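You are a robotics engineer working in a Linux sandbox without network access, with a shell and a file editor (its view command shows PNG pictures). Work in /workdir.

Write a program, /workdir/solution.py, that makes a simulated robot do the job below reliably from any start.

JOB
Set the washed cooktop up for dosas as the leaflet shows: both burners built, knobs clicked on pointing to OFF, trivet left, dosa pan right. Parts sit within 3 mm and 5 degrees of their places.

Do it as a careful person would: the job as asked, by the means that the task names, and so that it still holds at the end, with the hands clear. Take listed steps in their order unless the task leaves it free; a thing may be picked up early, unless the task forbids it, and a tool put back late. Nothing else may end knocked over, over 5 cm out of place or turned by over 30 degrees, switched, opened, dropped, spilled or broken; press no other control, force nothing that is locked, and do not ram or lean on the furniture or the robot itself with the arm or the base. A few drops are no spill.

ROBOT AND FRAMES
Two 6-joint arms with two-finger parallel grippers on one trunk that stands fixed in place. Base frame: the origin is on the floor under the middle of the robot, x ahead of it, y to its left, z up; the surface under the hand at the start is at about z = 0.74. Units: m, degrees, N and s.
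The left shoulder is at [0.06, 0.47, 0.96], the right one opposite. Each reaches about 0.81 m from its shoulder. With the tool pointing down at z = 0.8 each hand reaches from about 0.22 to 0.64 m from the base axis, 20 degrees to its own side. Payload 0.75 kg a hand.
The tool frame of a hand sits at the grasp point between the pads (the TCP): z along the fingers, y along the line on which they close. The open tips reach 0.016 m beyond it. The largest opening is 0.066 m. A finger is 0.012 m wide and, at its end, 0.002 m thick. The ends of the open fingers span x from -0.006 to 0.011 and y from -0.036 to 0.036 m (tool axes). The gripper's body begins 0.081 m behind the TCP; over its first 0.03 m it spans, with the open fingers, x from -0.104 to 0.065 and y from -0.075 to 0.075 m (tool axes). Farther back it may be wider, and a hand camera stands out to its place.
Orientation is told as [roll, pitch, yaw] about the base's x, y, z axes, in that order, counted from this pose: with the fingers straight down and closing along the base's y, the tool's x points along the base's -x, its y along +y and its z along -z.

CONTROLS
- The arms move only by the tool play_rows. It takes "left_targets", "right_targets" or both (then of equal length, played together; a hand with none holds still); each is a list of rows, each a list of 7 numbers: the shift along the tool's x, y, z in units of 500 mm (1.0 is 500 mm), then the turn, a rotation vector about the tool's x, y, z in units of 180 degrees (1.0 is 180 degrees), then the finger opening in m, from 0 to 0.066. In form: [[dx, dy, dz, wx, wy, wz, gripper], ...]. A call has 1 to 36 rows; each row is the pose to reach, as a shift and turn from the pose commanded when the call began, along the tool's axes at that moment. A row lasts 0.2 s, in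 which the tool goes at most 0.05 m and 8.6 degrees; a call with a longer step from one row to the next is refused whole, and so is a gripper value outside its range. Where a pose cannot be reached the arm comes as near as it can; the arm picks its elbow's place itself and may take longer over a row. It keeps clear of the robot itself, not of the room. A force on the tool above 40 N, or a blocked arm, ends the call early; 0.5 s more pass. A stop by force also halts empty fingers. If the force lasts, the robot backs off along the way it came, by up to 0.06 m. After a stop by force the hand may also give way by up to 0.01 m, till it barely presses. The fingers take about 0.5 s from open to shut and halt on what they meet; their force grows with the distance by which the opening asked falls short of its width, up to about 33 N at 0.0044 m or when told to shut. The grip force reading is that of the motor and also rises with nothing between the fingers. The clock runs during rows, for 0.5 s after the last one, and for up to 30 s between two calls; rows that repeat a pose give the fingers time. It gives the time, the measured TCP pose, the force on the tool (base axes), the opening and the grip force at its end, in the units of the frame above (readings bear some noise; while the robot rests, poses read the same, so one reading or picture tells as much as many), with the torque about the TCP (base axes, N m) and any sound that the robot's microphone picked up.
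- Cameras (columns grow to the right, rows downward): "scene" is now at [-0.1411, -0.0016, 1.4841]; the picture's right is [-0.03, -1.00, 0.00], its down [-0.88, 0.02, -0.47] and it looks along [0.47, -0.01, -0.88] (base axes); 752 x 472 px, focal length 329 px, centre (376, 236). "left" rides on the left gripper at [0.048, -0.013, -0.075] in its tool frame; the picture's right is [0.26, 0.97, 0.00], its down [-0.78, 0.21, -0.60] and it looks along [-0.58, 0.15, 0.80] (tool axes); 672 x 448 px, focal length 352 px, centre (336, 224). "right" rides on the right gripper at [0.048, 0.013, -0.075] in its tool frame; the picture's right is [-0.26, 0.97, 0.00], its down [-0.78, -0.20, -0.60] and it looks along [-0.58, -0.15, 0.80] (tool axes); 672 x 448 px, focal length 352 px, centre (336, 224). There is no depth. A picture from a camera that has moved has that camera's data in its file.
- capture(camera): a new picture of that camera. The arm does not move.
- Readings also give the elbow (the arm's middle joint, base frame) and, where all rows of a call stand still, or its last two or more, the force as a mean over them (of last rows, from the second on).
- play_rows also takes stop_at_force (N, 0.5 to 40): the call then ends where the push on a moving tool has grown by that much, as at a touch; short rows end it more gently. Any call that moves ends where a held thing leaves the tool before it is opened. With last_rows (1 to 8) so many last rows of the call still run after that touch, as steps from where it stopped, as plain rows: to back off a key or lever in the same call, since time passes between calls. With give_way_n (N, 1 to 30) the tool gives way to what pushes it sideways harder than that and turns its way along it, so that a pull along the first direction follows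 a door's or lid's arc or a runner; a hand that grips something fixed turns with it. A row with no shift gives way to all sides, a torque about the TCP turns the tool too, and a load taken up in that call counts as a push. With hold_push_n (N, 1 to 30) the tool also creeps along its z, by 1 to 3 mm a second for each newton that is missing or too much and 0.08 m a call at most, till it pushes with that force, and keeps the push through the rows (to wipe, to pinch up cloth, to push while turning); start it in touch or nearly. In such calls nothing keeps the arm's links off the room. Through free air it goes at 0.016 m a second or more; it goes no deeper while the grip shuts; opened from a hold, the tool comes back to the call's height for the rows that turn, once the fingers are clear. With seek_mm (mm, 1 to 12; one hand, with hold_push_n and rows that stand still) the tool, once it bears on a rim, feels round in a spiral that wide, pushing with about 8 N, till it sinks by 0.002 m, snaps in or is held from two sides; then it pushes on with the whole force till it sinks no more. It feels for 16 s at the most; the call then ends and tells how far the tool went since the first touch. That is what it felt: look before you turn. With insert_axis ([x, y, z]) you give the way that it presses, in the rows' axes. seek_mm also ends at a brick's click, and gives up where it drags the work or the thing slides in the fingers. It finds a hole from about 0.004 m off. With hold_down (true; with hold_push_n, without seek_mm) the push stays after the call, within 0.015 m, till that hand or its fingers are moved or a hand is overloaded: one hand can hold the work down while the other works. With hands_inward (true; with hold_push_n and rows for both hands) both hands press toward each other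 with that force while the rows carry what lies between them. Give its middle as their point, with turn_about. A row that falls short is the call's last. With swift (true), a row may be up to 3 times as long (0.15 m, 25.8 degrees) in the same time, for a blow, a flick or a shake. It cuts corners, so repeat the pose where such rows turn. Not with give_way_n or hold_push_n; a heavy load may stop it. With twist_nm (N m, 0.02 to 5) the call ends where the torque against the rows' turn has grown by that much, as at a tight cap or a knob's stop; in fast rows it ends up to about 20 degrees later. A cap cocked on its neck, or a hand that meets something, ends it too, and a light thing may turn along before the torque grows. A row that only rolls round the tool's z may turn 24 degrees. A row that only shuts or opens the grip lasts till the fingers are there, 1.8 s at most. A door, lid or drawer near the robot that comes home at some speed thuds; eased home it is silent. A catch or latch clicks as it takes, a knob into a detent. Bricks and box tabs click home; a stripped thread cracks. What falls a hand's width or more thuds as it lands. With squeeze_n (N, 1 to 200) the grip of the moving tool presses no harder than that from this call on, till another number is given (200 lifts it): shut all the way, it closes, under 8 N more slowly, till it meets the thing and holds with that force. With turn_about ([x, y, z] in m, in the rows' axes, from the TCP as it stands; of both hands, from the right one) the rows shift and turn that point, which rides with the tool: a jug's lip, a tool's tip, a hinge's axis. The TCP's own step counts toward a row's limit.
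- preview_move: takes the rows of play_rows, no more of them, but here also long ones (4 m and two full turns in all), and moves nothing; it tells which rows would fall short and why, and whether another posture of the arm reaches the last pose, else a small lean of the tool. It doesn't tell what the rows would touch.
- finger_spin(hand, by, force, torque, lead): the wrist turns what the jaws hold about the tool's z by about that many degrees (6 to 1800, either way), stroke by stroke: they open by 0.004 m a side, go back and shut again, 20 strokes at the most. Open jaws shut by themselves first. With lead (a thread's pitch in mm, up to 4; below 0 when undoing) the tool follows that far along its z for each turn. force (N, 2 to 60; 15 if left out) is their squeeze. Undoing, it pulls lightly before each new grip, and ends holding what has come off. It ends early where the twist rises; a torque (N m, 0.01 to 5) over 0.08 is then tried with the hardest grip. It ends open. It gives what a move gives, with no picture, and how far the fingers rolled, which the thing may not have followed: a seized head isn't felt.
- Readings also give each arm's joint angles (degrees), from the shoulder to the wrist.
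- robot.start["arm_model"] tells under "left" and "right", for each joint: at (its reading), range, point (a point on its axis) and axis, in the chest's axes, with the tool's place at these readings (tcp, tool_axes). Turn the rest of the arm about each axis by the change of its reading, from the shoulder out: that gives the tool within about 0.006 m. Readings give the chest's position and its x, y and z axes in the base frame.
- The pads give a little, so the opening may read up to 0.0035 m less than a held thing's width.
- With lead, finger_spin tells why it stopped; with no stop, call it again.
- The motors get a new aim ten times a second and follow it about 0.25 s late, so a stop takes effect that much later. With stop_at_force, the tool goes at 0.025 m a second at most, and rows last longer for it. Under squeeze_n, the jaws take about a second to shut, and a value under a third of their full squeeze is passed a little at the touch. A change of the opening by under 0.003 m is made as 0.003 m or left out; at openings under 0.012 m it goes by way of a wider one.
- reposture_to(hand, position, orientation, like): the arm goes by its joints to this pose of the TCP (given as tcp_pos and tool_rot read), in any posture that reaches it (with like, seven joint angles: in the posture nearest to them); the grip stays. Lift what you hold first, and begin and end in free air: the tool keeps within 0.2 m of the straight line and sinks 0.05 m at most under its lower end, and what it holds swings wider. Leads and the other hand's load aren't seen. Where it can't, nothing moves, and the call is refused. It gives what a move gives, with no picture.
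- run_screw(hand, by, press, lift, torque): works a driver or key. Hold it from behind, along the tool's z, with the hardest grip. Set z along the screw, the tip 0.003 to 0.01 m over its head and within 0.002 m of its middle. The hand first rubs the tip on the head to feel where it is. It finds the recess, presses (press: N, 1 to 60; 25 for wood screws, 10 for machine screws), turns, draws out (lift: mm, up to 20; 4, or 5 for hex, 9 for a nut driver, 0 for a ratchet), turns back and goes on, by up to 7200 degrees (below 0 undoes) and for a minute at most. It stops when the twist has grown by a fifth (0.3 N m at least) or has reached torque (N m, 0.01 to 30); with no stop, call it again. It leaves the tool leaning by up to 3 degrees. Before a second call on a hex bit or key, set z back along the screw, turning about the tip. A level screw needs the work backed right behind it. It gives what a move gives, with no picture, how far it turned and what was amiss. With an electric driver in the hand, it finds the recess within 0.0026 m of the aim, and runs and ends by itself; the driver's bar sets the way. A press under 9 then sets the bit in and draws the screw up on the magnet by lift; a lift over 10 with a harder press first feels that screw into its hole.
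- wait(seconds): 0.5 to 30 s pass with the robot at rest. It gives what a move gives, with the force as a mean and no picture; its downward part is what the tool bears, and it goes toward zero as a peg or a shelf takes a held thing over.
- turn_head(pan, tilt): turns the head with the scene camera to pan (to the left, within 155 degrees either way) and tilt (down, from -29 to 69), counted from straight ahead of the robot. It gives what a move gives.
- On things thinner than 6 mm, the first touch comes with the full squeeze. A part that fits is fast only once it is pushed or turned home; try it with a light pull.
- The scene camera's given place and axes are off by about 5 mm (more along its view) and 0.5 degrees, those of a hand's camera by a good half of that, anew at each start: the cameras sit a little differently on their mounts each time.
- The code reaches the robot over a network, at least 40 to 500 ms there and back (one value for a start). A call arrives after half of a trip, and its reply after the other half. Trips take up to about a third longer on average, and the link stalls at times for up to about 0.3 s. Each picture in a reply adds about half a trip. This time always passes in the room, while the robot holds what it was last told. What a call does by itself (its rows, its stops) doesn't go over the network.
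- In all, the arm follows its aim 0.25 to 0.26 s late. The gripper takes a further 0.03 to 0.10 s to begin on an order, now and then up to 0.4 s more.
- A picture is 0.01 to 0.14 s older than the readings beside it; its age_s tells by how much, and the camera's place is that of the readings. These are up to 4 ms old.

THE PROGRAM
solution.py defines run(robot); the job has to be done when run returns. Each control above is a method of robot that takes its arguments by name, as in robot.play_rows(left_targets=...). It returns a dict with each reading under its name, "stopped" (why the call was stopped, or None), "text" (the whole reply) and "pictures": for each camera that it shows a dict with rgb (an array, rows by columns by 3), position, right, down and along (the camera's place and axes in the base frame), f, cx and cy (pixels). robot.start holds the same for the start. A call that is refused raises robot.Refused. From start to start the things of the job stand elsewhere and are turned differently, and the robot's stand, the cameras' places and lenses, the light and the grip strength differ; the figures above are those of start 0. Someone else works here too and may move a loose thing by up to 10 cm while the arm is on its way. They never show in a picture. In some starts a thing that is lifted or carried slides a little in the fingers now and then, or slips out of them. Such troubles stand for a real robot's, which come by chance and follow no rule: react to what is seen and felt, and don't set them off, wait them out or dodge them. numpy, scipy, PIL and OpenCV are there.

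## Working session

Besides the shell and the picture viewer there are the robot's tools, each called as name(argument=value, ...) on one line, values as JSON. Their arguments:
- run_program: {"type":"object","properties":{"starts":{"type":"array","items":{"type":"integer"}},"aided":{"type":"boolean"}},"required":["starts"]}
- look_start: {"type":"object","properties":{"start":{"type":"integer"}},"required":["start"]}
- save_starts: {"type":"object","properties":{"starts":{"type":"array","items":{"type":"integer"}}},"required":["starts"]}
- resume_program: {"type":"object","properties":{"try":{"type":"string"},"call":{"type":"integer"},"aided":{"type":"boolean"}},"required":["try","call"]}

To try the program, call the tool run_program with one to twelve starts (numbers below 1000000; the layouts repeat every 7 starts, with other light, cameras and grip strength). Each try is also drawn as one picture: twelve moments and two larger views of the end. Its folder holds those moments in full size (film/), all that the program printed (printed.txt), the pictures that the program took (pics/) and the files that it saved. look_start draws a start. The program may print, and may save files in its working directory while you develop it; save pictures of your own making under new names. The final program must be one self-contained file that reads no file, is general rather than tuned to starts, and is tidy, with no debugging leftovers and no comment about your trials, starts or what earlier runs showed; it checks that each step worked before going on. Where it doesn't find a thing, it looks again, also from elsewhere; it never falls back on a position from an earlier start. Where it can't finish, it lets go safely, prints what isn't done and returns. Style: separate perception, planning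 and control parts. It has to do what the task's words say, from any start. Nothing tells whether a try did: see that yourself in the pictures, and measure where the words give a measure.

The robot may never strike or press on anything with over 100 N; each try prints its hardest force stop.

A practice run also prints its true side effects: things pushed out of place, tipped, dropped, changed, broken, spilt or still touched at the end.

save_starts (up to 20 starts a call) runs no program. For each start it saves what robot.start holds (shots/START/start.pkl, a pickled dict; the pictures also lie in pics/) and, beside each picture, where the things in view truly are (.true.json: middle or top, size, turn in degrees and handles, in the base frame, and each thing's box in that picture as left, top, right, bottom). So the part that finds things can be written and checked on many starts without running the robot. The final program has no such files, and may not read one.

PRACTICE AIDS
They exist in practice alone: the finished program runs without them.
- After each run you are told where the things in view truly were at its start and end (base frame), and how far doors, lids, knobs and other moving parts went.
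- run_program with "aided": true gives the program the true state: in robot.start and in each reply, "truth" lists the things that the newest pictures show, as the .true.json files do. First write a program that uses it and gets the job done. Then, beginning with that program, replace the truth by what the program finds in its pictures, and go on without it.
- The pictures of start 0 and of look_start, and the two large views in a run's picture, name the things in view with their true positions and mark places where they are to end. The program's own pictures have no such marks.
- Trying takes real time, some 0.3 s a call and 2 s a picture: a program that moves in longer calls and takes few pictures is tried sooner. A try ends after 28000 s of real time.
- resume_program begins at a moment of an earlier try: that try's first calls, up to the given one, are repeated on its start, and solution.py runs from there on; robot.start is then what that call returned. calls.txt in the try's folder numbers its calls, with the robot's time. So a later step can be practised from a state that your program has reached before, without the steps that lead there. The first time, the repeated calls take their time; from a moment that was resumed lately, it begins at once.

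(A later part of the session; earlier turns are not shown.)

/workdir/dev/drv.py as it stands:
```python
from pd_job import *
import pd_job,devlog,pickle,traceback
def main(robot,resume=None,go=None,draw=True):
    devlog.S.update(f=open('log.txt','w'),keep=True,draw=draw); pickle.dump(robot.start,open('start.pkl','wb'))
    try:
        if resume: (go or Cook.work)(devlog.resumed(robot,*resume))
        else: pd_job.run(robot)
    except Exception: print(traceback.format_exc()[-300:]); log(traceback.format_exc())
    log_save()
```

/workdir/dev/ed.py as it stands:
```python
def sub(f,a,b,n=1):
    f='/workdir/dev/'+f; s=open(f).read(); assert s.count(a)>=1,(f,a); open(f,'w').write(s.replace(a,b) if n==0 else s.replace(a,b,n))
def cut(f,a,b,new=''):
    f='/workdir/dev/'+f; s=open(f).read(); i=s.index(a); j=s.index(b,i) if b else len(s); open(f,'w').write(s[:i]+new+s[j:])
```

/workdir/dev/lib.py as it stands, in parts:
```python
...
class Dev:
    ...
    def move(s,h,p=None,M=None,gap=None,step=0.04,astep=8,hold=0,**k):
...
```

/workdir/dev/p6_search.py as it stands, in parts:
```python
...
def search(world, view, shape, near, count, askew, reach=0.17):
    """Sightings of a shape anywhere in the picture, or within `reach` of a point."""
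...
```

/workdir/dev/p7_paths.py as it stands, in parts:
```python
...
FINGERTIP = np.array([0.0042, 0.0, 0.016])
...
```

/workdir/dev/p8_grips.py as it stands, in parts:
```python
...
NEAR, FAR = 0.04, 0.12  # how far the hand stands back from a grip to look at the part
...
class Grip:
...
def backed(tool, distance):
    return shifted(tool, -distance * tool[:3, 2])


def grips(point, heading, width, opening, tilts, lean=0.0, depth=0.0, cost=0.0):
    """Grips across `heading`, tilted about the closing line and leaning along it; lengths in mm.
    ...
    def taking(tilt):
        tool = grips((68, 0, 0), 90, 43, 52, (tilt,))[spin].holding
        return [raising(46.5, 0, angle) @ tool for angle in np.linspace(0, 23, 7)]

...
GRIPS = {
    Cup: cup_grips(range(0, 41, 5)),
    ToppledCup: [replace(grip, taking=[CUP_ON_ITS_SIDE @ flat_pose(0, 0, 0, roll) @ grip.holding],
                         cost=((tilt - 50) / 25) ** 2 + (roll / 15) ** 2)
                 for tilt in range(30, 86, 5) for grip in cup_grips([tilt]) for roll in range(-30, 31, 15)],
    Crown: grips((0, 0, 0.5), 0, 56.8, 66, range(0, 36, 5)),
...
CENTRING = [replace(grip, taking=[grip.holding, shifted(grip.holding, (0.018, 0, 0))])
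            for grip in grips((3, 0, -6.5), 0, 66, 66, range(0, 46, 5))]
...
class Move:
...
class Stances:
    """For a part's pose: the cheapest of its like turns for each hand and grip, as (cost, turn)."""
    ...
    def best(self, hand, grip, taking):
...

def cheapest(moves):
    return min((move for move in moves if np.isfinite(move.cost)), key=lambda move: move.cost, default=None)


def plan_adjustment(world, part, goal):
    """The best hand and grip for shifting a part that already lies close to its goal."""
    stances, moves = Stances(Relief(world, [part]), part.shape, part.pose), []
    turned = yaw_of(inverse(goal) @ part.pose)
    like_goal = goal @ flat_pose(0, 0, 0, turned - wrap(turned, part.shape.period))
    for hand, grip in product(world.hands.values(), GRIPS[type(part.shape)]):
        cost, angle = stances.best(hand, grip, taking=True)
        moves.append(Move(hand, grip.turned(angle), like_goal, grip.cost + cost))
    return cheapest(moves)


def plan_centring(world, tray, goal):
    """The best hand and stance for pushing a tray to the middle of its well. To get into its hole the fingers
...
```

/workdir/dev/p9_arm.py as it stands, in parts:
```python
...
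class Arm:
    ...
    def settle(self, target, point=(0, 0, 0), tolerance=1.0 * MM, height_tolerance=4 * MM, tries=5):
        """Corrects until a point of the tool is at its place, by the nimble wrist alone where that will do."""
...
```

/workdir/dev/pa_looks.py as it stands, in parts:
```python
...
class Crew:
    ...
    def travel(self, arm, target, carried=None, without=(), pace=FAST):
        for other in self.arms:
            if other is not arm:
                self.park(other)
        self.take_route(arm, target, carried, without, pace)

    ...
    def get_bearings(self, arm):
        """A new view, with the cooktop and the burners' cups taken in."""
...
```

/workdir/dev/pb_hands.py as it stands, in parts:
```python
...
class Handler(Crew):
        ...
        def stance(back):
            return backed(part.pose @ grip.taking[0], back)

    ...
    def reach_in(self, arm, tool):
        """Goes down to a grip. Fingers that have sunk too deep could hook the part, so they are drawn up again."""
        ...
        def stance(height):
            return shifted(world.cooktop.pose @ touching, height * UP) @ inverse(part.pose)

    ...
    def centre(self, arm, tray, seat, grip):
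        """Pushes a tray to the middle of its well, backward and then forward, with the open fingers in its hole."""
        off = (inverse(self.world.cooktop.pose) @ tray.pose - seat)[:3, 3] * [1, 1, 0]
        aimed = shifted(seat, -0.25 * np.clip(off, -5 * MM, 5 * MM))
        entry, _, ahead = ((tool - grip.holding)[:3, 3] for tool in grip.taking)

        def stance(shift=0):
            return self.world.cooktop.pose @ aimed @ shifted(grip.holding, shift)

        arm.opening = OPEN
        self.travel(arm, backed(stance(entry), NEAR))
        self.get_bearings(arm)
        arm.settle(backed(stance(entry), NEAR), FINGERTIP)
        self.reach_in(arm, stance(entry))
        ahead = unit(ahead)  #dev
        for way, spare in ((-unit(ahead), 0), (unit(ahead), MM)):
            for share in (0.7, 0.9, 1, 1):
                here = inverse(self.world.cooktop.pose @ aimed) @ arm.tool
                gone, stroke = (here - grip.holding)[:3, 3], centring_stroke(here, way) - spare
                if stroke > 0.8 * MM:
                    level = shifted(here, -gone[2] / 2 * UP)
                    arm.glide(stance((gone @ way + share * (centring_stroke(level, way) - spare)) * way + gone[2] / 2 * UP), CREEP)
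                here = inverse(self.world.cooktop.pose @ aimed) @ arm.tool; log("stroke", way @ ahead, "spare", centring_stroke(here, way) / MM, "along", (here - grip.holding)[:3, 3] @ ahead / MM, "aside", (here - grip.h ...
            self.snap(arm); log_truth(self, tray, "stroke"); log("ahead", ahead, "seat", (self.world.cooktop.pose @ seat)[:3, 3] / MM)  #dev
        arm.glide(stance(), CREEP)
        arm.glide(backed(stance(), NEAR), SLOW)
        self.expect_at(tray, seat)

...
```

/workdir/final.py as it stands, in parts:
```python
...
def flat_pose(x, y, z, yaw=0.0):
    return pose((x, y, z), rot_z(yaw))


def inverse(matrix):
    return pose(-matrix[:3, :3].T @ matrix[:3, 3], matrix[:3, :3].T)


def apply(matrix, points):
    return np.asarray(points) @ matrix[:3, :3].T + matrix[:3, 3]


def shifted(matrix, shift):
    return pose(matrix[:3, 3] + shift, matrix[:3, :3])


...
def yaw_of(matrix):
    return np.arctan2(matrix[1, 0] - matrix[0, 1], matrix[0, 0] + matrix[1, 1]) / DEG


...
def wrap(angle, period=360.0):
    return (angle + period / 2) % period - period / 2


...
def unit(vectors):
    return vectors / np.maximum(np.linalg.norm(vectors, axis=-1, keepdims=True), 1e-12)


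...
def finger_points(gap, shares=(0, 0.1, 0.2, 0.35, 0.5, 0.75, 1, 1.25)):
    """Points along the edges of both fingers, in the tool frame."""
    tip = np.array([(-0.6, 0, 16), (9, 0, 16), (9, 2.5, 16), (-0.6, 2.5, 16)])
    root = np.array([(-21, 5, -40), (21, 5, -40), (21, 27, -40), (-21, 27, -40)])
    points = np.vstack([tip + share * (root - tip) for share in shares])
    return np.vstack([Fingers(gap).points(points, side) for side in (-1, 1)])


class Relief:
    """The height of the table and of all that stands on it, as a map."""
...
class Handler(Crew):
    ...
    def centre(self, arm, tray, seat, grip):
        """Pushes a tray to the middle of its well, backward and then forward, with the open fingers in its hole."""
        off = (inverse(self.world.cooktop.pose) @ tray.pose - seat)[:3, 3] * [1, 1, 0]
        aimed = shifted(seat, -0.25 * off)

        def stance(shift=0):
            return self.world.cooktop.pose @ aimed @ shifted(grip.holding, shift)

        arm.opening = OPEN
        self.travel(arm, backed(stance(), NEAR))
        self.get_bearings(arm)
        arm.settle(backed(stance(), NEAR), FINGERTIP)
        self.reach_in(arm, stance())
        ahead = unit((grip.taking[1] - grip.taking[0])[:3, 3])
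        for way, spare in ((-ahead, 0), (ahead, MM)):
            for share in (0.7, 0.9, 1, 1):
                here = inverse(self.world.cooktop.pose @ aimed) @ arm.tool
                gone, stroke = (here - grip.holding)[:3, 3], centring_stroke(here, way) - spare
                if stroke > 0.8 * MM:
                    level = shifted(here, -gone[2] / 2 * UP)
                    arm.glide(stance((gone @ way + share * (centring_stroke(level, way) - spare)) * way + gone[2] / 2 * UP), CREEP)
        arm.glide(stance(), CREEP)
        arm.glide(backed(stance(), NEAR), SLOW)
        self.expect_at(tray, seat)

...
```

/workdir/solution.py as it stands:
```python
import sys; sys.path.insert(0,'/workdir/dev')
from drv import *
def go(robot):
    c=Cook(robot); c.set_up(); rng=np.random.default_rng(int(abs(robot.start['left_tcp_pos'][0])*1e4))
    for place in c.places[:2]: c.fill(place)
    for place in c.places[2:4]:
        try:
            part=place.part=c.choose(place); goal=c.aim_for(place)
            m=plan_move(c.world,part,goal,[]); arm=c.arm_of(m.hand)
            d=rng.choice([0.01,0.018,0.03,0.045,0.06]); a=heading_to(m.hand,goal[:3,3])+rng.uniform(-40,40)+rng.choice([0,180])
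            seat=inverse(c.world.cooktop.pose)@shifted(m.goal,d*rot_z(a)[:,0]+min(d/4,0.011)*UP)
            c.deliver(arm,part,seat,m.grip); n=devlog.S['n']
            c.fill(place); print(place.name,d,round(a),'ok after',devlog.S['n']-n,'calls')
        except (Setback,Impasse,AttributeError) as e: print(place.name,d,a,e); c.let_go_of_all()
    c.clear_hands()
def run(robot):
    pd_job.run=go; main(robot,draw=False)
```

run_program(starts=[0,1,2,3,4,5], aided=true)

```text
start 0: the program ran to its end; ended at 609 s after 236 calls; force stops 0; side effects: none; picture: runs/074_start0/film.png
truly, at the start (base frame, m): burner cup middle [0.351, 0.064, 0.777], turned -77.0 degrees; washed drip tray middle [0.29, 0.222, 0.747], turned -92.0 degrees; brass burner crown middle [0.352, -0.121, 0.748], turned -120.0 degrees; washed pan support middle [0.586, 0.337, 0.755], turned -59.0 degrees; burner cup middle [0.34, -0.023, 0.776], turned -108.0 degrees; washed drip tray middle [0.32, -0.55, 0.747], turned -99.0 degrees; brass burner crown middle [0.257, -0.075, 0.748], turned -92.0 degrees; washed pan support middle [0.412, 0.473, 0.755], turned -39.0 degrees; washed trivet middle [0.291, -0.299, 0.745], turned -61.0 degrees; washed dosa pan middle [0.672, -0.513, 0.753], turned 2.0 degrees; cooktop knob middle [0.249, 0.061, 0.756], turned -30.0 degrees; cooktop knob middle [0.232, -0.158, 0.756], turned -165.0 degrees
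truly, at the end (base frame, m): burner cup middle [0.585, 0.085, 0.8], turned -128.0 degrees; washed drip tray middle [0.614, 0.014, 0.842], turned -77.0 degrees; brass burner crown middle [0.352, -0.121, 0.748], turned -120.0 degrees; washed pan support middle [0.586, 0.337, 0.755], turned -59.0 degrees; burner cup middle [0.586, -0.185, 0.8], turned -87.0 degrees; washed drip tray middle [0.585, -0.186, 0.83], turned 107.0 degrees; brass burner crown middle [0.257, -0.075, 0.748], turned -92.0 degrees; washed pan support middle [0.412, 0.473, 0.755], turned -39.0 degrees; washed trivet middle [0.291, -0.299, 0.745], turned -61.0 degrees; washed dosa pan middle [0.672, -0.513, 0.753], turned 2.0 degrees; cooktop knob middle [0.249, 0.061, 0.756], turned -30.0 degrees; cooktop knob middle [0.232, -0.158, 0.756], turned -165.0 degrees
left drip tray 0.06 -75.31608902606955 the left drip tray doesn't come to sit in its place
right drip tray 0.06 -10 ok after 37 calls

start 1: the program ran to its end; ended at 1281 s after 487 calls; force stops 12, the hardest at 40 N; side effects: none; picture: runs/074_start1/film.png
truly, at the start (base frame, m): burner cup middle [0.344, 0.085, 0.776], turned -83.0 degrees; washed drip tray middle [0.289, 0.223, 0.747], turned -90.0 degrees; brass burner crown middle [0.353, -0.101, 0.748], turned -107.0 degrees; washed pan support middle [0.608, 0.325, 0.755], turned -50.0 degrees; burner cup middle [0.347, -0.003, 0.776], turned -85.0 degrees; washed drip tray middle [0.308, -0.495, 0.747], turned -98.0 degrees; brass burner crown middle [0.241, -0.068, 0.748], turned -107.0 degrees; washed pan support middle [0.329, 0.466, 0.755], turned -42.0 degrees; washed trivet middle [0.339, -0.311, 0.745], turned -91.0 degrees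; washed dosa pan middle [0.62, -0.458, 0.753], turned -3.0 degrees; cooktop knob middle [0.235, 0.076, 0.756], turned -50.0 degrees; cooktop knob middle [0.351, -0.191, 0.756], turned -138.0 degrees
truly, at the end (base frame, m): burner cup middle [0.585, 0.085, 0.8], turned -116.0 degrees; washed drip tray middle [0.576, 0.092, 0.833], turned -71.0 degrees; brass burner crown middle [0.353, -0.101, 0.748], turned -107.0 degrees; washed pan support middle [0.608, 0.325, 0.755], turned -50.0 degrees; burner cup middle [0.585, -0.185, 0.8], turned -75.0 degrees; washed drip tray middle [0.592, -0.182, 0.833], turned -178.0 degrees; brass burner crown middle [0.241, -0.068, 0.748], turned -107.0 degrees; washed pan support middle [0.329, 0.466, 0.755], turned -42.0 degrees; washed trivet middle [0.339, -0.311, 0.745], turned -91.0 degrees; washed dosa pan middle [0.62, -0.458, 0.753], turned -3.0 degrees; cooktop knob middle [0.235, 0.076, 0.756], turned -50.0 degrees; cooktop knob middle [0.351, -0.191, 0.756], turned -138.0 degrees
left drip tray 0.045 150.7154888897233 the left drip tray doesn't come to sit in its place
right drip tray 0.045 183.07314914425456 the right drip tray doesn't come to sit in its place

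start 2: the program ran to its end; ended at 1183 s after 478 calls; force stops 14, the hardest at 40 N; side effects: none; picture: runs/074_start2/film.png
truly, at the start (base frame, m): burner cup middle [0.385, 0.119, 0.776], turned -100.0 degrees; washed drip tray middle [0.328, 0.26, 0.747], turned -88.0 degrees; brass burner crown middle [0.384, -0.092, 0.748], turned -91.0 degrees; washed pan support middle [0.646, 0.378, 0.755], turned -80.0 degrees; burner cup middle [0.39, 0.034, 0.776], turned -87.0 degrees; washed drip tray middle [0.327, -0.429, 0.747], turned -85.0 degrees; brass burner crown middle [0.261, -0.017, 0.748], turned -84.0 degrees; washed pan support middle [0.396, 0.511, 0.755], turned -36.0 degrees; washed trivet middle [0.314, -0.242, 0.745], turned -110.0 degrees; washed dosa pan middle [0.645, -0.43, 0.753], turned -12.0 degrees; cooktop knob middle [0.3, 0.107, 0.756], turned -21.0 degrees; cooktop knob middle [0.289, -0.121, 0.756], turned -160.0 degrees
truly, at the end (base frame, m): burner cup middle [0.635, 0.135, 0.8], turned -131.0 degrees; washed drip tray middle [0.63, 0.137, 0.832], turned 61.0 degrees; brass burner crown middle [0.384, -0.092, 0.748], turned -91.0 degrees; washed pan support middle [0.646, 0.378, 0.755], turned -80.0 degrees; burner cup middle [0.635, -0.136, 0.8], turned -67.0 degrees; washed drip tray middle [0.629, -0.137, 0.833], turned -35.0 degrees; brass burner crown middle [0.261, -0.017, 0.748], turned -84.0 degrees; washed pan support middle [0.396, 0.511, 0.755], turned -36.0 degrees; washed trivet middle [0.314, -0.242, 0.745], turned -110.0 degrees; washed dosa pan middle [0.645, -0.43, 0.753], turned -12.0 degrees; cooktop knob middle [0.3, 0.107, 0.756], turned -21.0 degrees; cooktop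 knob middle [0.289, -0.121, 0.756], turned -160.0 degrees
left drip tray 0.045 179.9091660191226 the left drip tray doesn't come to sit in its place
right drip tray 0.045 209.30872372247174 the right drip tray doesn't come to sit in its place

start 3: the program ran to its end; ended at 1392 s after 502 calls; force stops 9, the hardest at 40 N; side effects: none; picture: runs/074_start3/film.png
truly, at the start (base frame, m): burner cup middle [0.321, 0.06, 0.776], turned -89.0 degrees; washed drip tray middle [0.28, 0.222, 0.747], turned -91.0 degrees; brass burner crown middle [0.354, -0.118, 0.748], turned -124.0 degrees; washed pan support middle [0.704, 0.391, 0.755], turned -58.0 degrees; burner cup middle [0.351, -0.016, 0.777], turned -91.0 degrees; washed drip tray middle [0.287, -0.525, 0.747], turned -97.0 degrees; brass burner crown middle [0.229, -0.074, 0.748], turned -80.0 degrees; washed pan support middle [0.37, 0.474, 0.755], turned -35.0 degrees; washed trivet middle [0.28, -0.293, 0.745], turned -90.0 degrees; washed dosa pan middle [0.615, -0.484, 0.753], turned -17.0 degrees; cooktop knob middle [0.237, 0.041, 0.756], turned -27.0 degrees; cooktop knob middle [0.232, -0.176, 0.756], turned -172.0 degrees
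truly, at the end (base frame, m): burner cup middle [0.585, 0.084, 0.8], turned -109.0 degrees; washed drip tray middle [0.592, 0.082, 0.832], turned -70.0 degrees; brass burner crown middle [0.354, -0.118, 0.748], turned -124.0 degrees; washed pan support middle [0.704, 0.391, 0.755], turned -58.0 degrees; burner cup middle [0.585, -0.185, 0.8], turned -40.0 degrees; washed drip tray middle [0.579, -0.185, 0.832], turned 78.0 degrees; brass burner crown middle [0.229, -0.074, 0.748], turned -80.0 degrees; washed pan support middle [0.37, 0.474, 0.755], turned -35.0 degrees; washed trivet middle [0.28, -0.293, 0.745], turned -90.0 degrees; washed dosa pan middle [0.615, -0.484, 0.753], turned -17.0 degrees; cooktop knob middle [0.237, 0.041, 0.756], turned -27.0 degrees; cooktop knob middle [0.232, -0.176, 0.756], turned -172.0 degrees
left drip tray 0.01 -31.062475635375918 the left drip tray doesn't come to sit in its place
right drip tray 0.03 197.73113152277273 the right drip tray doesn't come to sit in its place

start 4: the program ran to its end; ended at 1126 s after 406 calls; force stops 2, the hardest at 40 N; side effects: none; picture: runs/074_start4/film.png
truly, at the start (base frame, m): burner cup middle [0.372, 0.129, 0.776], turned -101.0 degrees; washed drip tray middle [0.322, 0.268, 0.747], turned -90.0 degrees; brass burner crown middle [0.375, -0.067, 0.748], turned -125.0 degrees; washed pan support middle [0.702, 0.396, 0.755], turned -62.0 degrees; burner cup middle [0.375, 0.034, 0.776], turned -85.0 degrees; washed drip tray middle [0.336, -0.459, 0.747], turned -90.0 degrees; brass burner crown middle [0.288, -0.023, 0.748], turned -95.0 degrees; washed pan support middle [0.4, 0.527, 0.755], turned -42.0 degrees; washed trivet middle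 [0.293, -0.246, 0.745], turned -95.0 degrees; washed dosa pan middle [0.648, -0.463, 0.753], turned 7.0 degrees; cooktop knob middle [0.291, 0.063, 0.756], turned -36.0 degrees; cooktop knob middle [0.272, -0.107, 0.756], turned -175.0 degrees
truly, at the end (base frame, m): burner cup middle [0.635, 0.135, 0.8], turned -130.0 degrees; washed drip tray middle [0.636, 0.135, 0.83], turned 56.0 degrees; brass burner crown middle [0.375, -0.067, 0.748], turned -125.0 degrees; washed pan support middle [0.702, 0.396, 0.755], turned -62.0 degrees; burner cup middle [0.635, -0.135, 0.8], turned -55.0 degrees; washed drip tray middle [0.643, -0.134, 0.833], turned -15.0 degrees; brass burner crown middle [0.288, -0.023, 0.748], turned -95.0 degrees; washed pan support middle [0.4, 0.527, 0.755], turned -42.0 degrees; washed trivet middle [0.293, -0.246, 0.745], turned -95.0 degrees; washed dosa pan middle [0.648, -0.463, 0.753], turned 7.0 degrees; cooktop knob middle [0.291, 0.063, 0.756], turned -36.0 degrees; cooktop knob middle [0.272, -0.107, 0.756], turned -175.0 degrees
left drip tray 0.03 183 ok after 79 calls
right drip tray 0.01 7.576982725318114 the right drip tray doesn't come to sit in its place

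start 5: the program ran to its end; ended at 1038 s after 438 calls; force stops 3, the hardest at 40 N; side effects: none; picture: runs/074_start5/film.png
truly, at the start (base frame, m): burner cup middle [0.348, 0.085, 0.776], turned -108.0 degrees; washed drip tray middle [0.288, 0.23, 0.747], turned -90.0 degrees; brass burner crown middle [0.341, -0.128, 0.748], turned -126.0 degrees; washed pan support middle [0.613, 0.321, 0.755], turned -93.0 degrees; burner cup middle [0.327, -0.003, 0.776], turned -108.0 degrees; washed drip tray middle [0.299, -0.509, 0.747], turned -105.0 degrees; brass burner crown middle [0.226, -0.068, 0.748], turned -88.0 degrees; washed pan support middle [0.345, 0.455, 0.755], turned -40.0 degrees; washed trivet middle [0.281, -0.291, 0.745], turned -87.0 degrees; washed dosa pan middle [0.624, -0.47, 0.753], turned -6.0 degrees; cooktop knob middle [0.219, 0.051, 0.756], turned -21.0 degrees; cooktop knob middle [0.247, -0.145, 0.756], turned 176.0 degrees
truly, at the end (base frame, m): burner cup middle [0.585, 0.085, 0.8], turned -147.0 degrees; washed drip tray middle [0.586, 0.084, 0.83], turned -60.0 degrees; brass burner crown middle [0.341, -0.128, 0.748], turned -126.0 degrees; washed pan support middle [0.613, 0.321, 0.755], turned -93.0 degrees; burner cup middle [0.585, -0.185, 0.8], turned -58.0 degrees; washed drip tray middle [0.582, -0.19, 0.832], turned -67.0 degrees; brass burner crown middle [0.226, -0.068, 0.748], turned -88.0 degrees; washed pan support middle [0.345, 0.455, 0.755], turned -40.0 degrees; washed trivet middle [0.281, -0.291, 0.745], turned -87.0 degrees; washed dosa pan middle [0.624, -0.47, 0.753], turned -6.0 degrees; cooktop knob middle [0.219, 0.051, 0.756], turned -21.0 degrees; cooktop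 knob middle [0.247, -0.145, 0.756], turned 176.0 degrees
left drip tray 0.03 161 ok after 106 calls
right drip tray 0.01 225.61275896579943 the right drip tray doesn't come to sit in its place
```

```bash
cd /workdir; grep -v "settle\|sighting\|short\|fit \|INHAND" runs/074_start3/log.txt | awk -F'[][ ]' '($2>=95 && $2<=175)' | cut -c1-190 | head -70
```

```text
[96 293s] TRUTH hover Tray [580.  78. 884.] z [825. 943.] yaw -78 tilt 25 | est-true [-0.95  0.95  1.49] dyaw 0 lean 24.8
[99 303s] down [ 0.47 -0.18  4.13] [-0.16 -0.26 -0.33] [-7.2, 5.5, -1.2]
[101 305s] TRUTH down Tray [593.  80. 844.] z [799. 890.] yaw -74 tilt 18 | est-true [-2.71  3.76 -0.71] dyaw 0 lean 25.1
[105 318s] MISFIT left drip tray [11.98 -6.01  2.29] lean 0.672 yaw 0
[105 318s] TRUTH left Tray [595.  79. 833.] z [817. 849.] yaw -72 tilt 4 | est-true [0.68 1.1  0.44] dyaw 0 lean 0.617
[105 318s] ===== left drip tray left adjust tilt 30 30 w 66 cost 2.12 goal [  0.  135.  -10.9] 0
[109 331s] at grip [-0.78 -0.71 -2.29 -0.17  0.06  0.17] dz 2.37
[110 335s] stroke -1 spare 15.3 along -9.09 aside 0.244 z 3.81
[111 338s] stroke -1 spare 9.96 along -18.1 aside -0.419 z 6.1
[112 340s] stroke -1 spare 10.5 along -19.9 aside -0.287 z 8.65
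[113 343s] stroke -1 spare 6.33 along -23.2 aside -0.54 z 9.13
[114 343s] TRUTH stroke Tray [592.  82. 832.] z [819. 846.] yaw -71 tilt 3 | est-true [ 3.66 -1.94  1.51] dyaw 0 lean 0.616
[114 343s] ahead [ 0.87 -0.5   0.  ] seat [583.74  86.   824.24]
[115 347s] stroke 1 spare 20.8 along 12.7 aside -0.0206 z 3.69
[116 350s] stroke 1 spare 0.243 along 23.3 aside -1.39 z 3
[116 350s] stroke 1 spare 0.243 along 23.3 aside -1.39 z 3
[116 350s] stroke 1 spare 0.243 along 23.3 aside -1.39 z 3
[117 350s] TRUTH stroke Tray [593.  82. 833.] z [819. 846.] yaw -70 tilt 3 | est-true [ 2.66 -1.94  0.51] dyaw 0 lean 0.616
[117 350s] ahead [ 0.87 -0.5   0.  ] seat [583.74  86.   824.24]
[121 364s] MISFIT left drip tray [ 8.54 -2.92  1.71] lean 1.08 yaw 0
[121 364s] TRUTH left Tray [592.  82. 832.] z [819. 846.] yaw -70 tilt 3 | est-true [0.28 1.09 0.91] dyaw 0 lean 1.04
[121 364s] ===== left drip tray left adjust tilt 30 30 w 66 cost 2.13 goal [  0.  135.  -10.9] 0
[124 376s] at grip [-2.06 -0.32  0.25  0.06 -0.46 -0.07] dz 0.813
[125 379s] stroke -1 spare 12.6 along -8.64 aside 0.198 z 1.72
[126 382s] stroke -1 spare 11.1 along -15.4 aside 0.143 z 4.81
[127 384s] stroke -1 spare 10.8 along -19.4 aside 0.221 z 7.43
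[128 387s] stroke -1 spare 5.92 along -23.7 aside -0.473 z 9.33
[129 387s] TRUTH stroke Tray [592.  82. 832.] z [819. 846.] yaw -70 tilt 3 | est-true [0.23 1.09 1.  ] dyaw 0 lean 1.05
[129 387s] ahead [ 0.87 -0.5   0.  ] seat [583.71  85.85 824.31]
[130 392s] stroke 1 spare 13.2 along 11.3 aside 0.0756 z 0.754
[131 395s] stroke 1 spare 3.61 along 20.5 aside -0.0836 z -0.828
[132 397s] stroke 1 spare 0.642 along 22.9 aside -0.415 z -0.928
[132 397s] stroke 1 spare 0.642 along 22.9 aside -0.415 z -0.928
[133 397s] TRUTH stroke Tray [593.  82. 833.] z [819. 846.] yaw -70 tilt 3 | est-true [-0.77  1.09  0.  ] dyaw 0 lean 1.05
[133 397s] ahead [ 0.87 -0.5   0.  ] seat [583.71  85.85 824.31]
[137 411s] MISFIT left drip tray [ 8.64 -3.39  1.86] lean 0.35 yaw 0
[137 411s] TRUTH left Tray [592.  82. 832.] z [819. 846.] yaw -70 tilt 3 | est-true [0.36 0.48 1.12] dyaw 0 lean 0.35
[137 411s] ===== left drip tray left adjust tilt 30 30 w 66 cost 2.11 goal [  0.  135.  -10.9] 0
[143 429s] at grip [-0.43 -1.4  -0.37 -0.12 -0.05 -0.11] dz 0.534
[144 432s] stroke -1 spare 11.7 along -8.24 aside 0.225 z 1.29
[145 435s] stroke -1 spare 10.5 along -15.2 aside -0.265 z 4.38
[146 437s] stroke -1 spare 10.8 along -18.8 aside 0.227 z 6.89
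[147 440s] stroke -1 spare 7.44 along -21.9 aside -0.667 z 9.18
[148 440s] TRUTH stroke Tray [592.  82. 832.] z [819. 846.] yaw -70 tilt 3 | est-true [0.33 0.48 1.2 ] dyaw 0 lean 0.35
[148 440s] ahead [ 0.87 -0.5   0.  ] seat [583.66  85.81 824.36]
[149 445s] stroke 1 spare 11 along 13.9 aside -0.0692 z 2.28
[150 448s] stroke 1 spare 1.59 along 22.2 aside -0.748 z 1.4
[150 448s] stroke 1 spare 1.59 along 22.2 aside -0.748 z 1.4
[150 448s] stroke 1 spare 1.59 along 22.2 aside -0.748 z 1.4
[151 448s] TRUTH stroke Tray [593.  82. 832.] z [819. 846.] yaw -69 tilt 3 | est-true [-0.67  0.48  1.2 ] dyaw 0 lean 0.35
[151 448s] ahead [ 0.87 -0.5   0.  ] seat [583.66  85.81 824.36]
[155 462s] MISFIT left drip tray [ 8.71 -2.63  0.08] lean 1.62 yaw 0
[155 462s] TRUTH left Tray [592.  82. 832.] z [819. 846.] yaw -70 tilt 3 | est-true [ 0.19  1.08 -0.58] dyaw 0 lean 1.6
[155 462s] ===== left drip tray left adjust tilt 30 30 w 66 cost 2.16 goal [ -0.  135.  -10.9] 0
[159 476s] at grip [ 1.5   0.08  0.39 -0.2   0.34 -0.01] dz -1.08
[160 479s] stroke -1 spare 11.1 along -9.3 aside 0.609 z 1.81
[161 482s] stroke -1 spare 10.7 along -14.7 aside 0.539 z 4.36
[162 485s] stroke -1 spare 10.7 along -18.2 aside 0.249 z 6.35
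[163 487s] stroke -1 spare 6.99 along -23.1 aside 0.0572 z 9.54
[164 487s] TRUTH stroke Tray [592.  82. 832.] z [819. 846.] yaw -70 tilt 3 | est-true [ 0.17  1.06 -0.54] dyaw 0 lean 1.6
[164 487s] ahead [ 0.87 -0.5   0.  ] seat [583.61  85.78 824.39]
[165 492s] stroke 1 spare 12.6 along 10.7 aside 0.338 z -1.57
[166 495s] stroke 1 spare 2.64 along 19.3 aside 0.61 z -4.46
[167 497s] stroke 1 spare 1.84 along 19.5 aside 0.429 z -6.46
[168 500s] stroke 1 spare 1 along 21.9 aside -0.312 z -3.02
[169 500s] TRUTH stroke Tray [593.  82. 832.] z [819. 846.] yaw -69 tilt 3 | est-true [-0.83  1.06 -0.54] dyaw 0 lean 1.6
[169 500s] ahead [ 0.87 -0.5   0.  ] seat [583.61  85.78 824.39]
[173 514s] MISFIT left drip tray [ 8.56 -2.61  0.19] lean 1.7 yaw 0
[173 514s] TRUTH left Tray [592.  82. 832.] z [819. 846.] yaw -70 tilt 3 | est-true [-0.03  1.11 -0.46] dyaw 0 lean 1.67
[173 514s] ===== left drip tray left adjust tilt 30 30 w 66 cost 2.15 goal [  0.  135.  -10.9] 0
```

```bash
cd /workdir; grep -v "settle\|sighting\|short\|fit \|INHAND" runs/074_start2/log.txt | awk -F'[][ ]' '($2>=95 && $2<=150)' | cut -c1-190 | head -50
```

```text
[95 255s] down [1.49 0.36 2.12] [-0.07 -0.19  0.07] [-4.8, 3.1, 0.0]
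[97 256s] TRUTH down Tray [588. 138. 854.] z [828. 879.] yaw 61 tilt 11 | est-true [-6.09 -0.29 -6.27] dyaw 0 lean 29.3
[99 261s] ===== left drip tray left adjust tilt 35 35 w 66 cost 3.88 goal [ -0.  135.  -10.9] 0
[103 270s] at grip [-3.01 -1.16 -2.09  0.29 -0.36 -0.09] dz 3.44
[103 270s] stroke -1 spare -12.6 along -34.7 aside -1.16 z 3.44
[103 270s] stroke -1 spare -12.6 along -34.7 aside -1.16 z 3.44
[103 270s] stroke -1 spare -12.6 along -34.7 aside -1.16 z 3.44
[103 270s] stroke -1 spare -12.6 along -34.7 aside -1.16 z 3.44
[104 270s] TRUTH stroke Tray [591. 133. 843.] z [834. 853.] yaw 62 tilt 1 | est-true [-1.12 -1.38 -0.94] dyaw 0 lean 0.0254
[104 270s] ahead [1. 0. 0.] seat [634.88 131.55 824.06]
[105 274s] stroke 1 spare 26.5 along 5.54 aside -1.12 z 3.03
[106 277s] stroke 1 spare 15.1 along 15.5 aside -2.88 z 5.05
[107 279s] stroke 1 spare 12.9 along 16.9 aside -3.34 z 5.45
[108 281s] stroke 1 spare 12.5 along 17.1 aside -3.43 z 5.46
[109 281s] TRUTH stroke Tray [625. 134. 832.] z [817. 847.] yaw 62 tilt 4 | est-true [-35.12  -2.38  10.06] dyaw 0 lean 0.0254
[109 281s] ahead [1. 0. 0.] seat [634.88 131.55 824.06]
[113 293s] MISFIT left drip tray [-9.63  0.05  0.17] lean 0.41 yaw 0
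[113 293s] TRUTH left Tray [624. 134. 832.] z [817. 848.] yaw 62 tilt 4 | est-true [ 1.32 -2.32 -0.77] dyaw 0 lean 0.414
[113 293s] ===== left drip tray left adjust tilt 35 35 w 66 cost 3.12 goal [ -0.  135.  -10.9] 0
[121 313s] at grip [-2.82  0.86  0.16  0.05 -0.43 -0.17] dz 1.49
[122 315s] stroke -1 spare 14 along -12.2 aside 0.846 z 5.59
[123 318s] stroke -1 spare 2.83 along -20.4 aside 0.858 z 4.2
[124 320s] stroke -1 spare 4.26 along -18.9 aside 0.848 z 3.87
[125 322s] stroke -1 spare -1.94 along -19.3 aside -1.44 z 1.47
[126 322s] TRUTH stroke Tray [624. 134. 832.] z [817. 848.] yaw 62 tilt 4 | est-true [ 1.27 -2.24 -0.74] dyaw 0 lean 0.412
[126 322s] ahead [ 0.94 -0.34  0.  ] seat [634.89 131.59 824.09]
[127 326s] stroke 1 spare 20.3 along 11.9 aside -0.717 z 4.67
[128 328s] stroke 1 spare 7.9 along 23.7 aside -1.52 z 8.39
[129 331s] stroke 1 spare 0.16 along 32.7 aside 0.158 z 9.55
[129 331s] stroke 1 spare 0.16 along 32.7 aside 0.158 z 9.55
[130 331s] TRUTH stroke Tray [624. 134. 833.] z [816. 849.] yaw 62 tilt 4 | est-true [ 1.27 -2.24 -1.74] dyaw 0 lean 0.412
[130 331s] ahead [ 0.94 -0.34  0.  ] seat [634.89 131.59 824.09]
[134 344s] MISFIT left drip tray [-9.39 -0.03 -0.02] lean 0.219 yaw 0
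[134 344s] TRUTH left Tray [624. 134. 832.] z [817. 848.] yaw 63 tilt 4 | est-true [ 1.54 -2.39 -0.93] dyaw 0 lean 0.202
[134 344s] ===== left drip tray left adjust tilt 35 35 w 66 cost 3.11 goal [  0.  135.  -10.9] 0
[140 360s] at grip [0.78 0.31 0.41 0.13 0.01 0.09] dz -0.78
[141 362s] stroke -1 spare 4.09 along -12.7 aside 0.269 z 0.403
[142 364s] stroke -1 spare -2.02 along -15.9 aside -1.88 z 0.285
[142 364s] stroke -1 spare -2.02 along -15.9 aside -1.88 z 0.285
[142 364s] stroke -1 spare -2.02 along -15.9 aside -1.88 z 0.285
[143 364s] TRUTH stroke Tray [624. 134. 832.] z [817. 848.] yaw 62 tilt 4 | est-true [ 1.51 -2.32 -0.89] dyaw 0 lean 0.203
[143 364s] ahead [ 0.94 -0.34  0.  ] seat [634.87 131.64 824.14]
[144 368s] stroke 1 spare 14.9 along 8.07 aside -1.12 z -2.26
[145 370s] stroke 1 spare 3.52 along 14.2 aside -3.98 z -4.17
[146 373s] stroke 1 spare 3.45 along 14.2 aside -3.99 z -4.36
[147 375s] stroke 1 spare 3.45 along 14.2 aside -3.99 z -4.06
[148 375s] TRUTH stroke Tray [625. 134. 833.] z [818. 847.] yaw 62 tilt 3 | est-true [ 0.51 -2.32 -1.89] dyaw 0 lean 0.203
[148 375s] ahead [ 0.94 -0.34  0.  ] seat [634.87 131.64 824.14]
```

```bash
cd /workdir; grep -h "TRUTH left Tray" runs/074_start*/log.txt | python3 -c "
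import sys,re,math
S=set()
for l in sys.stdin:
    m=re.search(r'Tray \[\s*(\S+)\s+(\S+)\s+(\S+)\].*tilt (\d+).*est-true \[\s*(\S+)\s+(\S+)\s+(\S+?)\s*\].*lean (\S+)',l)
    x,y,z,t=map(float,m.groups()[:4])
    d=min(math.hypot(x-a,y-b) for a,b in ((585,85),(585,-185),(635,135),(635,-135)))
    S.add((round(d),z-830,t))
print(sorted(S))"
grep -h -A1 "MISFIT.*tray" runs/07[123]_*/log.txt | grep MISFIT | python3 -c "
import sys,re,math
D=[math.hypot(*map(float,re.search(r'\[\s*(\S+)\s+(\S+)\s+\S+\s*\] lean',l).groups())) for l in sys.stdin]
print(sorted(round(d,1) for d in D if d>2.5))"
cd dev; python3 - <<'E'
from ed import *
cut('p8_grips.py','def cheapest(moves):',None,'''def plan_adjustment(world, part, goal):
    """The best hand and grip for shifting a part that already lies close to its goal."""
    kind = type(part.shape)
    stances = Stances(Relief(world, world.parts), part.shape, goal) if kind is Tray else Stances(
        Relief(world, [part]), part.shape, part.pose)
    turned = yaw_of(inverse(goal) @ part.pose)
    like, moves = turned - wrap(turned, kind.period) if kind.period else 0, []
    for hand, grip in product(world.hands.values(), CENTRING if kind is Tray else GRIPS[kind]):
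        cost, angle = stances.best(hand, grip, taking=True)
        moves.append(Move(hand, grip.turned(angle), goal @ flat_pose(0, 0, 0, like), grip.cost + cost))
    return min((move for move in moves if np.isfinite(move.cost)), key=lambda move: move.cost, default=None)
''')
sub('pb_hands.py','''        aimed = shifted(seat, -0.25 * np.clip(off, -5 * MM, 5 * MM))
        entry, _, ahead = ((tool - grip.holding)[:3, 3] for tool in grip.taking)

''','''        aimed = shifted(seat, -0.25 * off)

''')
sub('pb_hands.py','''        self.travel(arm, backed(stance(entry), NEAR))
        self.get_bearings(arm)
        arm.settle(backed(stance(entry), NEAR), FINGERTIP)
        self.reach_in(arm, stance(entry))
        ahead = unit(ahead)  #dev
        for way, spare in ((-unit(ahead), 0), (unit(ahead), MM)):''','''        self.travel(arm, backed(stance(), NEAR))
        self.get_bearings(arm)
        arm.settle(backed(stance(), NEAR), FINGERTIP)
        self.reach_in(arm, stance())
        ahead = unit((grip.taking[1] - grip.taking[0])[:3, 3])
        for way, spare in ((-ahead, 0), (ahead, MM)):''')
E
cat > ../tmp/g.py <<'E'
import sys; sys.path.insert(0,'/workdir/dev')
from drv import *
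g=GRIPS[Tray][0]; print(g.holding.round(3))
for s in (-1,1): print(apply(g.holding,FINGERTIP+[0,s*0.0215,0])*1000)
for t in (0,30):
    g=grips((66.5,0,0),90,43,52,(t,),lean=-17)[0]; print(t,g.holding.round(3)); print((apply(g.holding,finger_points(0.052,(0,)))*1000).round(1))
E
python3 ../tmp/g.py
```

```text
[(1, 0.0, 0.0), (2, 0.0, 0.0), (3, 0.0, 0.0), (4, 0.0, 0.0), (5, 0.0, 0.0), (5, 2.0, 2.0), (6, 2.0, 2.0), (6, 3.0, 3.0), (7, 2.0, 2.0), (7, 3.0, 3.0), (8, 2.0, 3.0), (8, 3.0, 3.0), (9, 3.0, 3.0), (10, 3.0, 3.0), (10, 3.0, 4.0), (11, 2.0, 4.0), (11, 3.0, 4.0), (12, 3.0, 4.0), (12, 3.0, 5.0), (14, 4.0, 4.0), (15, 3.0, 5.0), (16, 3.0, 6.0)]
[2.5, 2.6, 2.6, 2.6, 2.8, 2.8, 2.9, 3.0, 3.0, 3.2, 3.2, 3.3, 3.3, 3.5, 3.5, 3.8, 4.0, 4.1, 9.5, 9.5, 9.6, 9.6, 9.6, 9.6, 9.6, 9.7, 9.7, 9.7, 9.7]
[[-0.   -0.96  0.29  0.07]
 [-1.    0.   -0.    0.  ]
 [ 0.   -0.29 -0.96  0.01]
 [ 0.    0.    0.    1.  ]]
[90.34 -1.5   2.58]
[ 49.21  -1.5  -10.  ]
0 [[-0.   -0.96  0.29  0.06]
 [-1.    0.   -0.    0.  ]
 [ 0.   -0.29 -0.96  0.01]
 [ 0.    0.    0.    1.  ]]
[[91.4  4.8  7.6]
 [91.4 -4.8  7.6]
 [93.8 -4.8  8.3]
 [93.8  4.8  8.3]
 [41.6  4.8 -7.6]
 [41.6 -4.8 -7.6]
 [39.2 -4.8 -8.3]
 [39.2  4.8 -8.3]]
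30 [[ 0.15 -0.96  0.25  0.06]
 [-0.87  0.    0.5  -0.  ]
 [-0.48 -0.29 -0.83  0.02]
 [ 0.    0.    0.    1.  ]]
[[90.7  4.2 12.2]
 [92.1 -4.2  7.6]
 [94.5 -4.2  8.3]
 [93.1  4.2 12.9]
 [40.9  4.2 -3. ]
 [42.3 -4.2 -7.6]
 [39.9 -4.2 -8.3]
 [38.5  4.2 -3.7]]
```

```bash
cd /workdir/dev; sed -n '/^def best_move/,$p' p8_grips.py; sed -n '/def centre/,/def back_off/p' pb_hands.py | grep -v '#dev'; sed -n '/def bring/,/def sits/p' pd_job.py | grep -v '#dev'; sed -n '/def reach_in/,/def holds/p' pb_hands.py; grep -n "former_opening" *.py; head -3 ../solution.py
```

```text
def best_move(hands, source, target):
    """The cheapest way to bring a part from one pose to another with a single grip."""
    best = Move(None, None, None, np.inf)
    for hand in hands:
        if max(norm(end.pose[:3, 3] - hand.linkage.shoulder) for end in (source, target)) > 0.85:
            continue
        for grip in GRIPS[type(source.shape)]:
            leaving, last_turn = target.best(hand, grip, taking=False)
            if grip.cost + leaving < best.cost:
                taking, first_turn = source.best(hand, grip, taking=True)
                if grip.cost + leaving + taking < best.cost:
                    goal = target.pose @ flat_pose(0, 0, 0, last_turn - first_turn)
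                    best = Move(hand, grip.turned(first_turn), goal, grip.cost + leaving + taking)
    return best


def plan_move(world, part, goal, stopovers, detour=6.0):
    """The next move toward the goal: straight there, or to a stopover for another grip or the other hand."""
    relief, hands, upright = Relief(world, [part]), world.hands.values(), part.shape.guises[0]
    source, target = Stances(relief, part.shape, part.pose), Stances(relief, upright, goal)
    best = best_move(hands, source, target)
    for stopover in stopovers if best.cost > detour + 4 else ():
        middle = Stances(relief, upright, stopover)
        first = best_move(hands, source, middle)
        if first.cost + detour < best.cost:
            cost = first.cost + detour + best_move(hands, middle, target).cost
            best = replace(first, cost=cost) if cost < best.cost else best
    return best if np.isfinite(best.cost) else None


def plan_adjustment(world, part, goal):
    """The best hand and grip for shifting a part that already lies close to its goal."""
    kind = type(part.shape)
    stances = Stances(Relief(world, world.parts), part.shape, goal) if kind is Tray else Stances(
        Relief(world, [part]), part.shape, part.pose)
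    turned = yaw_of(inverse(goal) @ part.pose)
    like, moves = turned - wrap(turned, kind.period) if kind.period else 0, []
    for hand, grip in product(world.hands.values(), CENTRING if kind is Tray else GRIPS[kind]):
        cost, angle = stances.best(hand, grip, taking=True)
        moves.append(Move(hand, grip.turned(angle), goal @ flat_pose(0, 0, 0, like), grip.cost + cost))
    return min((move for move in moves if np.isfinite(move.cost)), key=lambda move: move.cost, default=None)
    def centre(self, arm, tray, seat, grip):
        """Pushes a tray to the middle of its well, backward and then forward, with the open fingers in its hole."""
        off = (inverse(self.world.cooktop.pose) @ tray.pose - seat)[:3, 3] * [1, 1, 0]
        aimed = shifted(seat, -0.25 * off)

        def stance(shift=0):
            return self.world.cooktop.pose @ aimed @ shifted(grip.holding, shift)

        arm.opening = OPEN
        self.travel(arm, backed(stance(), NEAR))
        self.get_bearings(arm)
        arm.settle(backed(stance(), NEAR), FINGERTIP)
        self.reach_in(arm, stance())
        ahead = unit((grip.taking[1] - grip.taking[0])[:3, 3])
        for way, spare in ((-ahead, 0), (ahead, MM)):
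            for share in (0.7, 0.9, 1, 1):
                here = inverse(self.world.cooktop.pose @ aimed) @ arm.tool
                gone, stroke = (here - grip.holding)[:3, 3], centring_stroke(here, way) - spare
                if stroke > 0.8 * MM:
                    level = shifted(here, -gone[2] / 2 * UP)
                    arm.glide(stance((gone @ way + share * (centring_stroke(level, way) - spare)) * way + gone[2] / 2 * UP), CREEP)
        arm.glide(stance(), CREEP)
        arm.glide(backed(stance(), NEAR), SLOW)
        self.expect_at(tray, seat)

    def back_off(self, arm):
    def bring(self, place):
        """Makes one move that brings the part to its place, or nearer to it."""
        part, cooktop = place.part, self.world.cooktop.pose
        period, goal = place.kind.period, self.aim_for(place)
        if place.kind is Pan:
            return (self.adjust_pan if part.pose[2, 3] > cooktop[2, 3] else self.move_pan)(part, goal)
        stopovers = [cooktop @ flat_pose(self.STOPOVER_X, 0, 0, yaw) for yaw in range(0, period or 1, max(15, period // 12))]

        def carry_out(method, move):
            method(self.arm_of(move.hand), part, inverse(cooktop) @ move.goal, move.grip)

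        at_well = place.kind is Tray and norm((part.pose - goal)[:3, 3]) < 0.07
        nearly_there = place.kind in (Knob, Support, Trivet) and self.misfit(place) < 2.7
        if at_well and (move := plan_centring(self.world, part, goal)):
            carry_out(self.centre, move)
        elif nearly_there and (move := plan_adjustment(self.world, part, goal)):
            carry_out(self.adjust, move)
        elif move := plan_move(self.world, part, goal, stopovers):
            carry_out(self.deliver, move)
        else:
            self.miss(part)
            raise Setback(f"no grip on the {part.shape.name} is in reach")

    def deliver(self, arm, part, seat, grip):
        """Takes a part and puts it on its seat, trying again while the hand still has it; at last it lays it aside."""
        self.take(arm, part, grip)
        for seat in (seat, seat, seat, flat_pose(self.STOPOVER_X, 0, 0, yaw_of(seat))):
            try:
                return self.put(arm, part, seat, grip)
            except Setback as setback:
                if part.holder is None:
                    raise
                self.link.call("wait", seconds=0.5)
                if not self.holds(arm, grip):
                    if norm((arm.tool @ part.pose - self.world.cooktop.pose @ seat)[:3, 3]) > 0.03:
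                        raise
                    return self.let_go(arm, part, seat, grip)
                arm.load = WEIGHT[type(part.shape)]
                arm.glide(shifted(arm.tool, 0.02 * UP), SLOW)
                self.world.loosen(part, slack(part.pose, *PLAY[type(part.shape)]))
        raise Setback(f"the {part.shape.name} doesn't go onto its place")

    def sits(self, place, allowed):
    def reach_in(self, arm, tool):
        """Goes down to a grip. Fingers that have sunk too deep could hook the part, so they are drawn up again."""
        arm.glide(shifted(tool, -1.5 * MM * UP), SLOW, free=False)
        if (arm.tool - tool)[2, 3] < -4 * MM:
            log("SETBACK too deep", (arm.tool - tool)[2, 3] / MM)  #dev
            arm.settle(tool, FINGERTIP, tolerance=2.5 * MM, height_tolerance=3 * MM)
        log("at grip", difference(tool, arm.tool) / U6, "dz", (arm.tool - tool)[2, 3] / MM)  #dev
        if difference(tool, arm.tool)[2] < -4.5 * MM:
            raise Setback("the fingers have met something")

    def holds(self, arm, grip):
p9_arm.py:50:        self.opening = self.former_opening = self.first_gap = OPEN
p9_arm.py:156:        self.former_opening, self.opening = self.opening or self.former_opening, float(np.clip(opening, 0, OPEN))
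pb_hands.py:280:            arm.set_opening(max(arm.gap + 0.014, arm.former_opening), rows=4, squeeze_n=FULL_SQUEEZE)
import sys; sys.path.insert(0,'/workdir/dev')
from drv import *
def go(robot):
```

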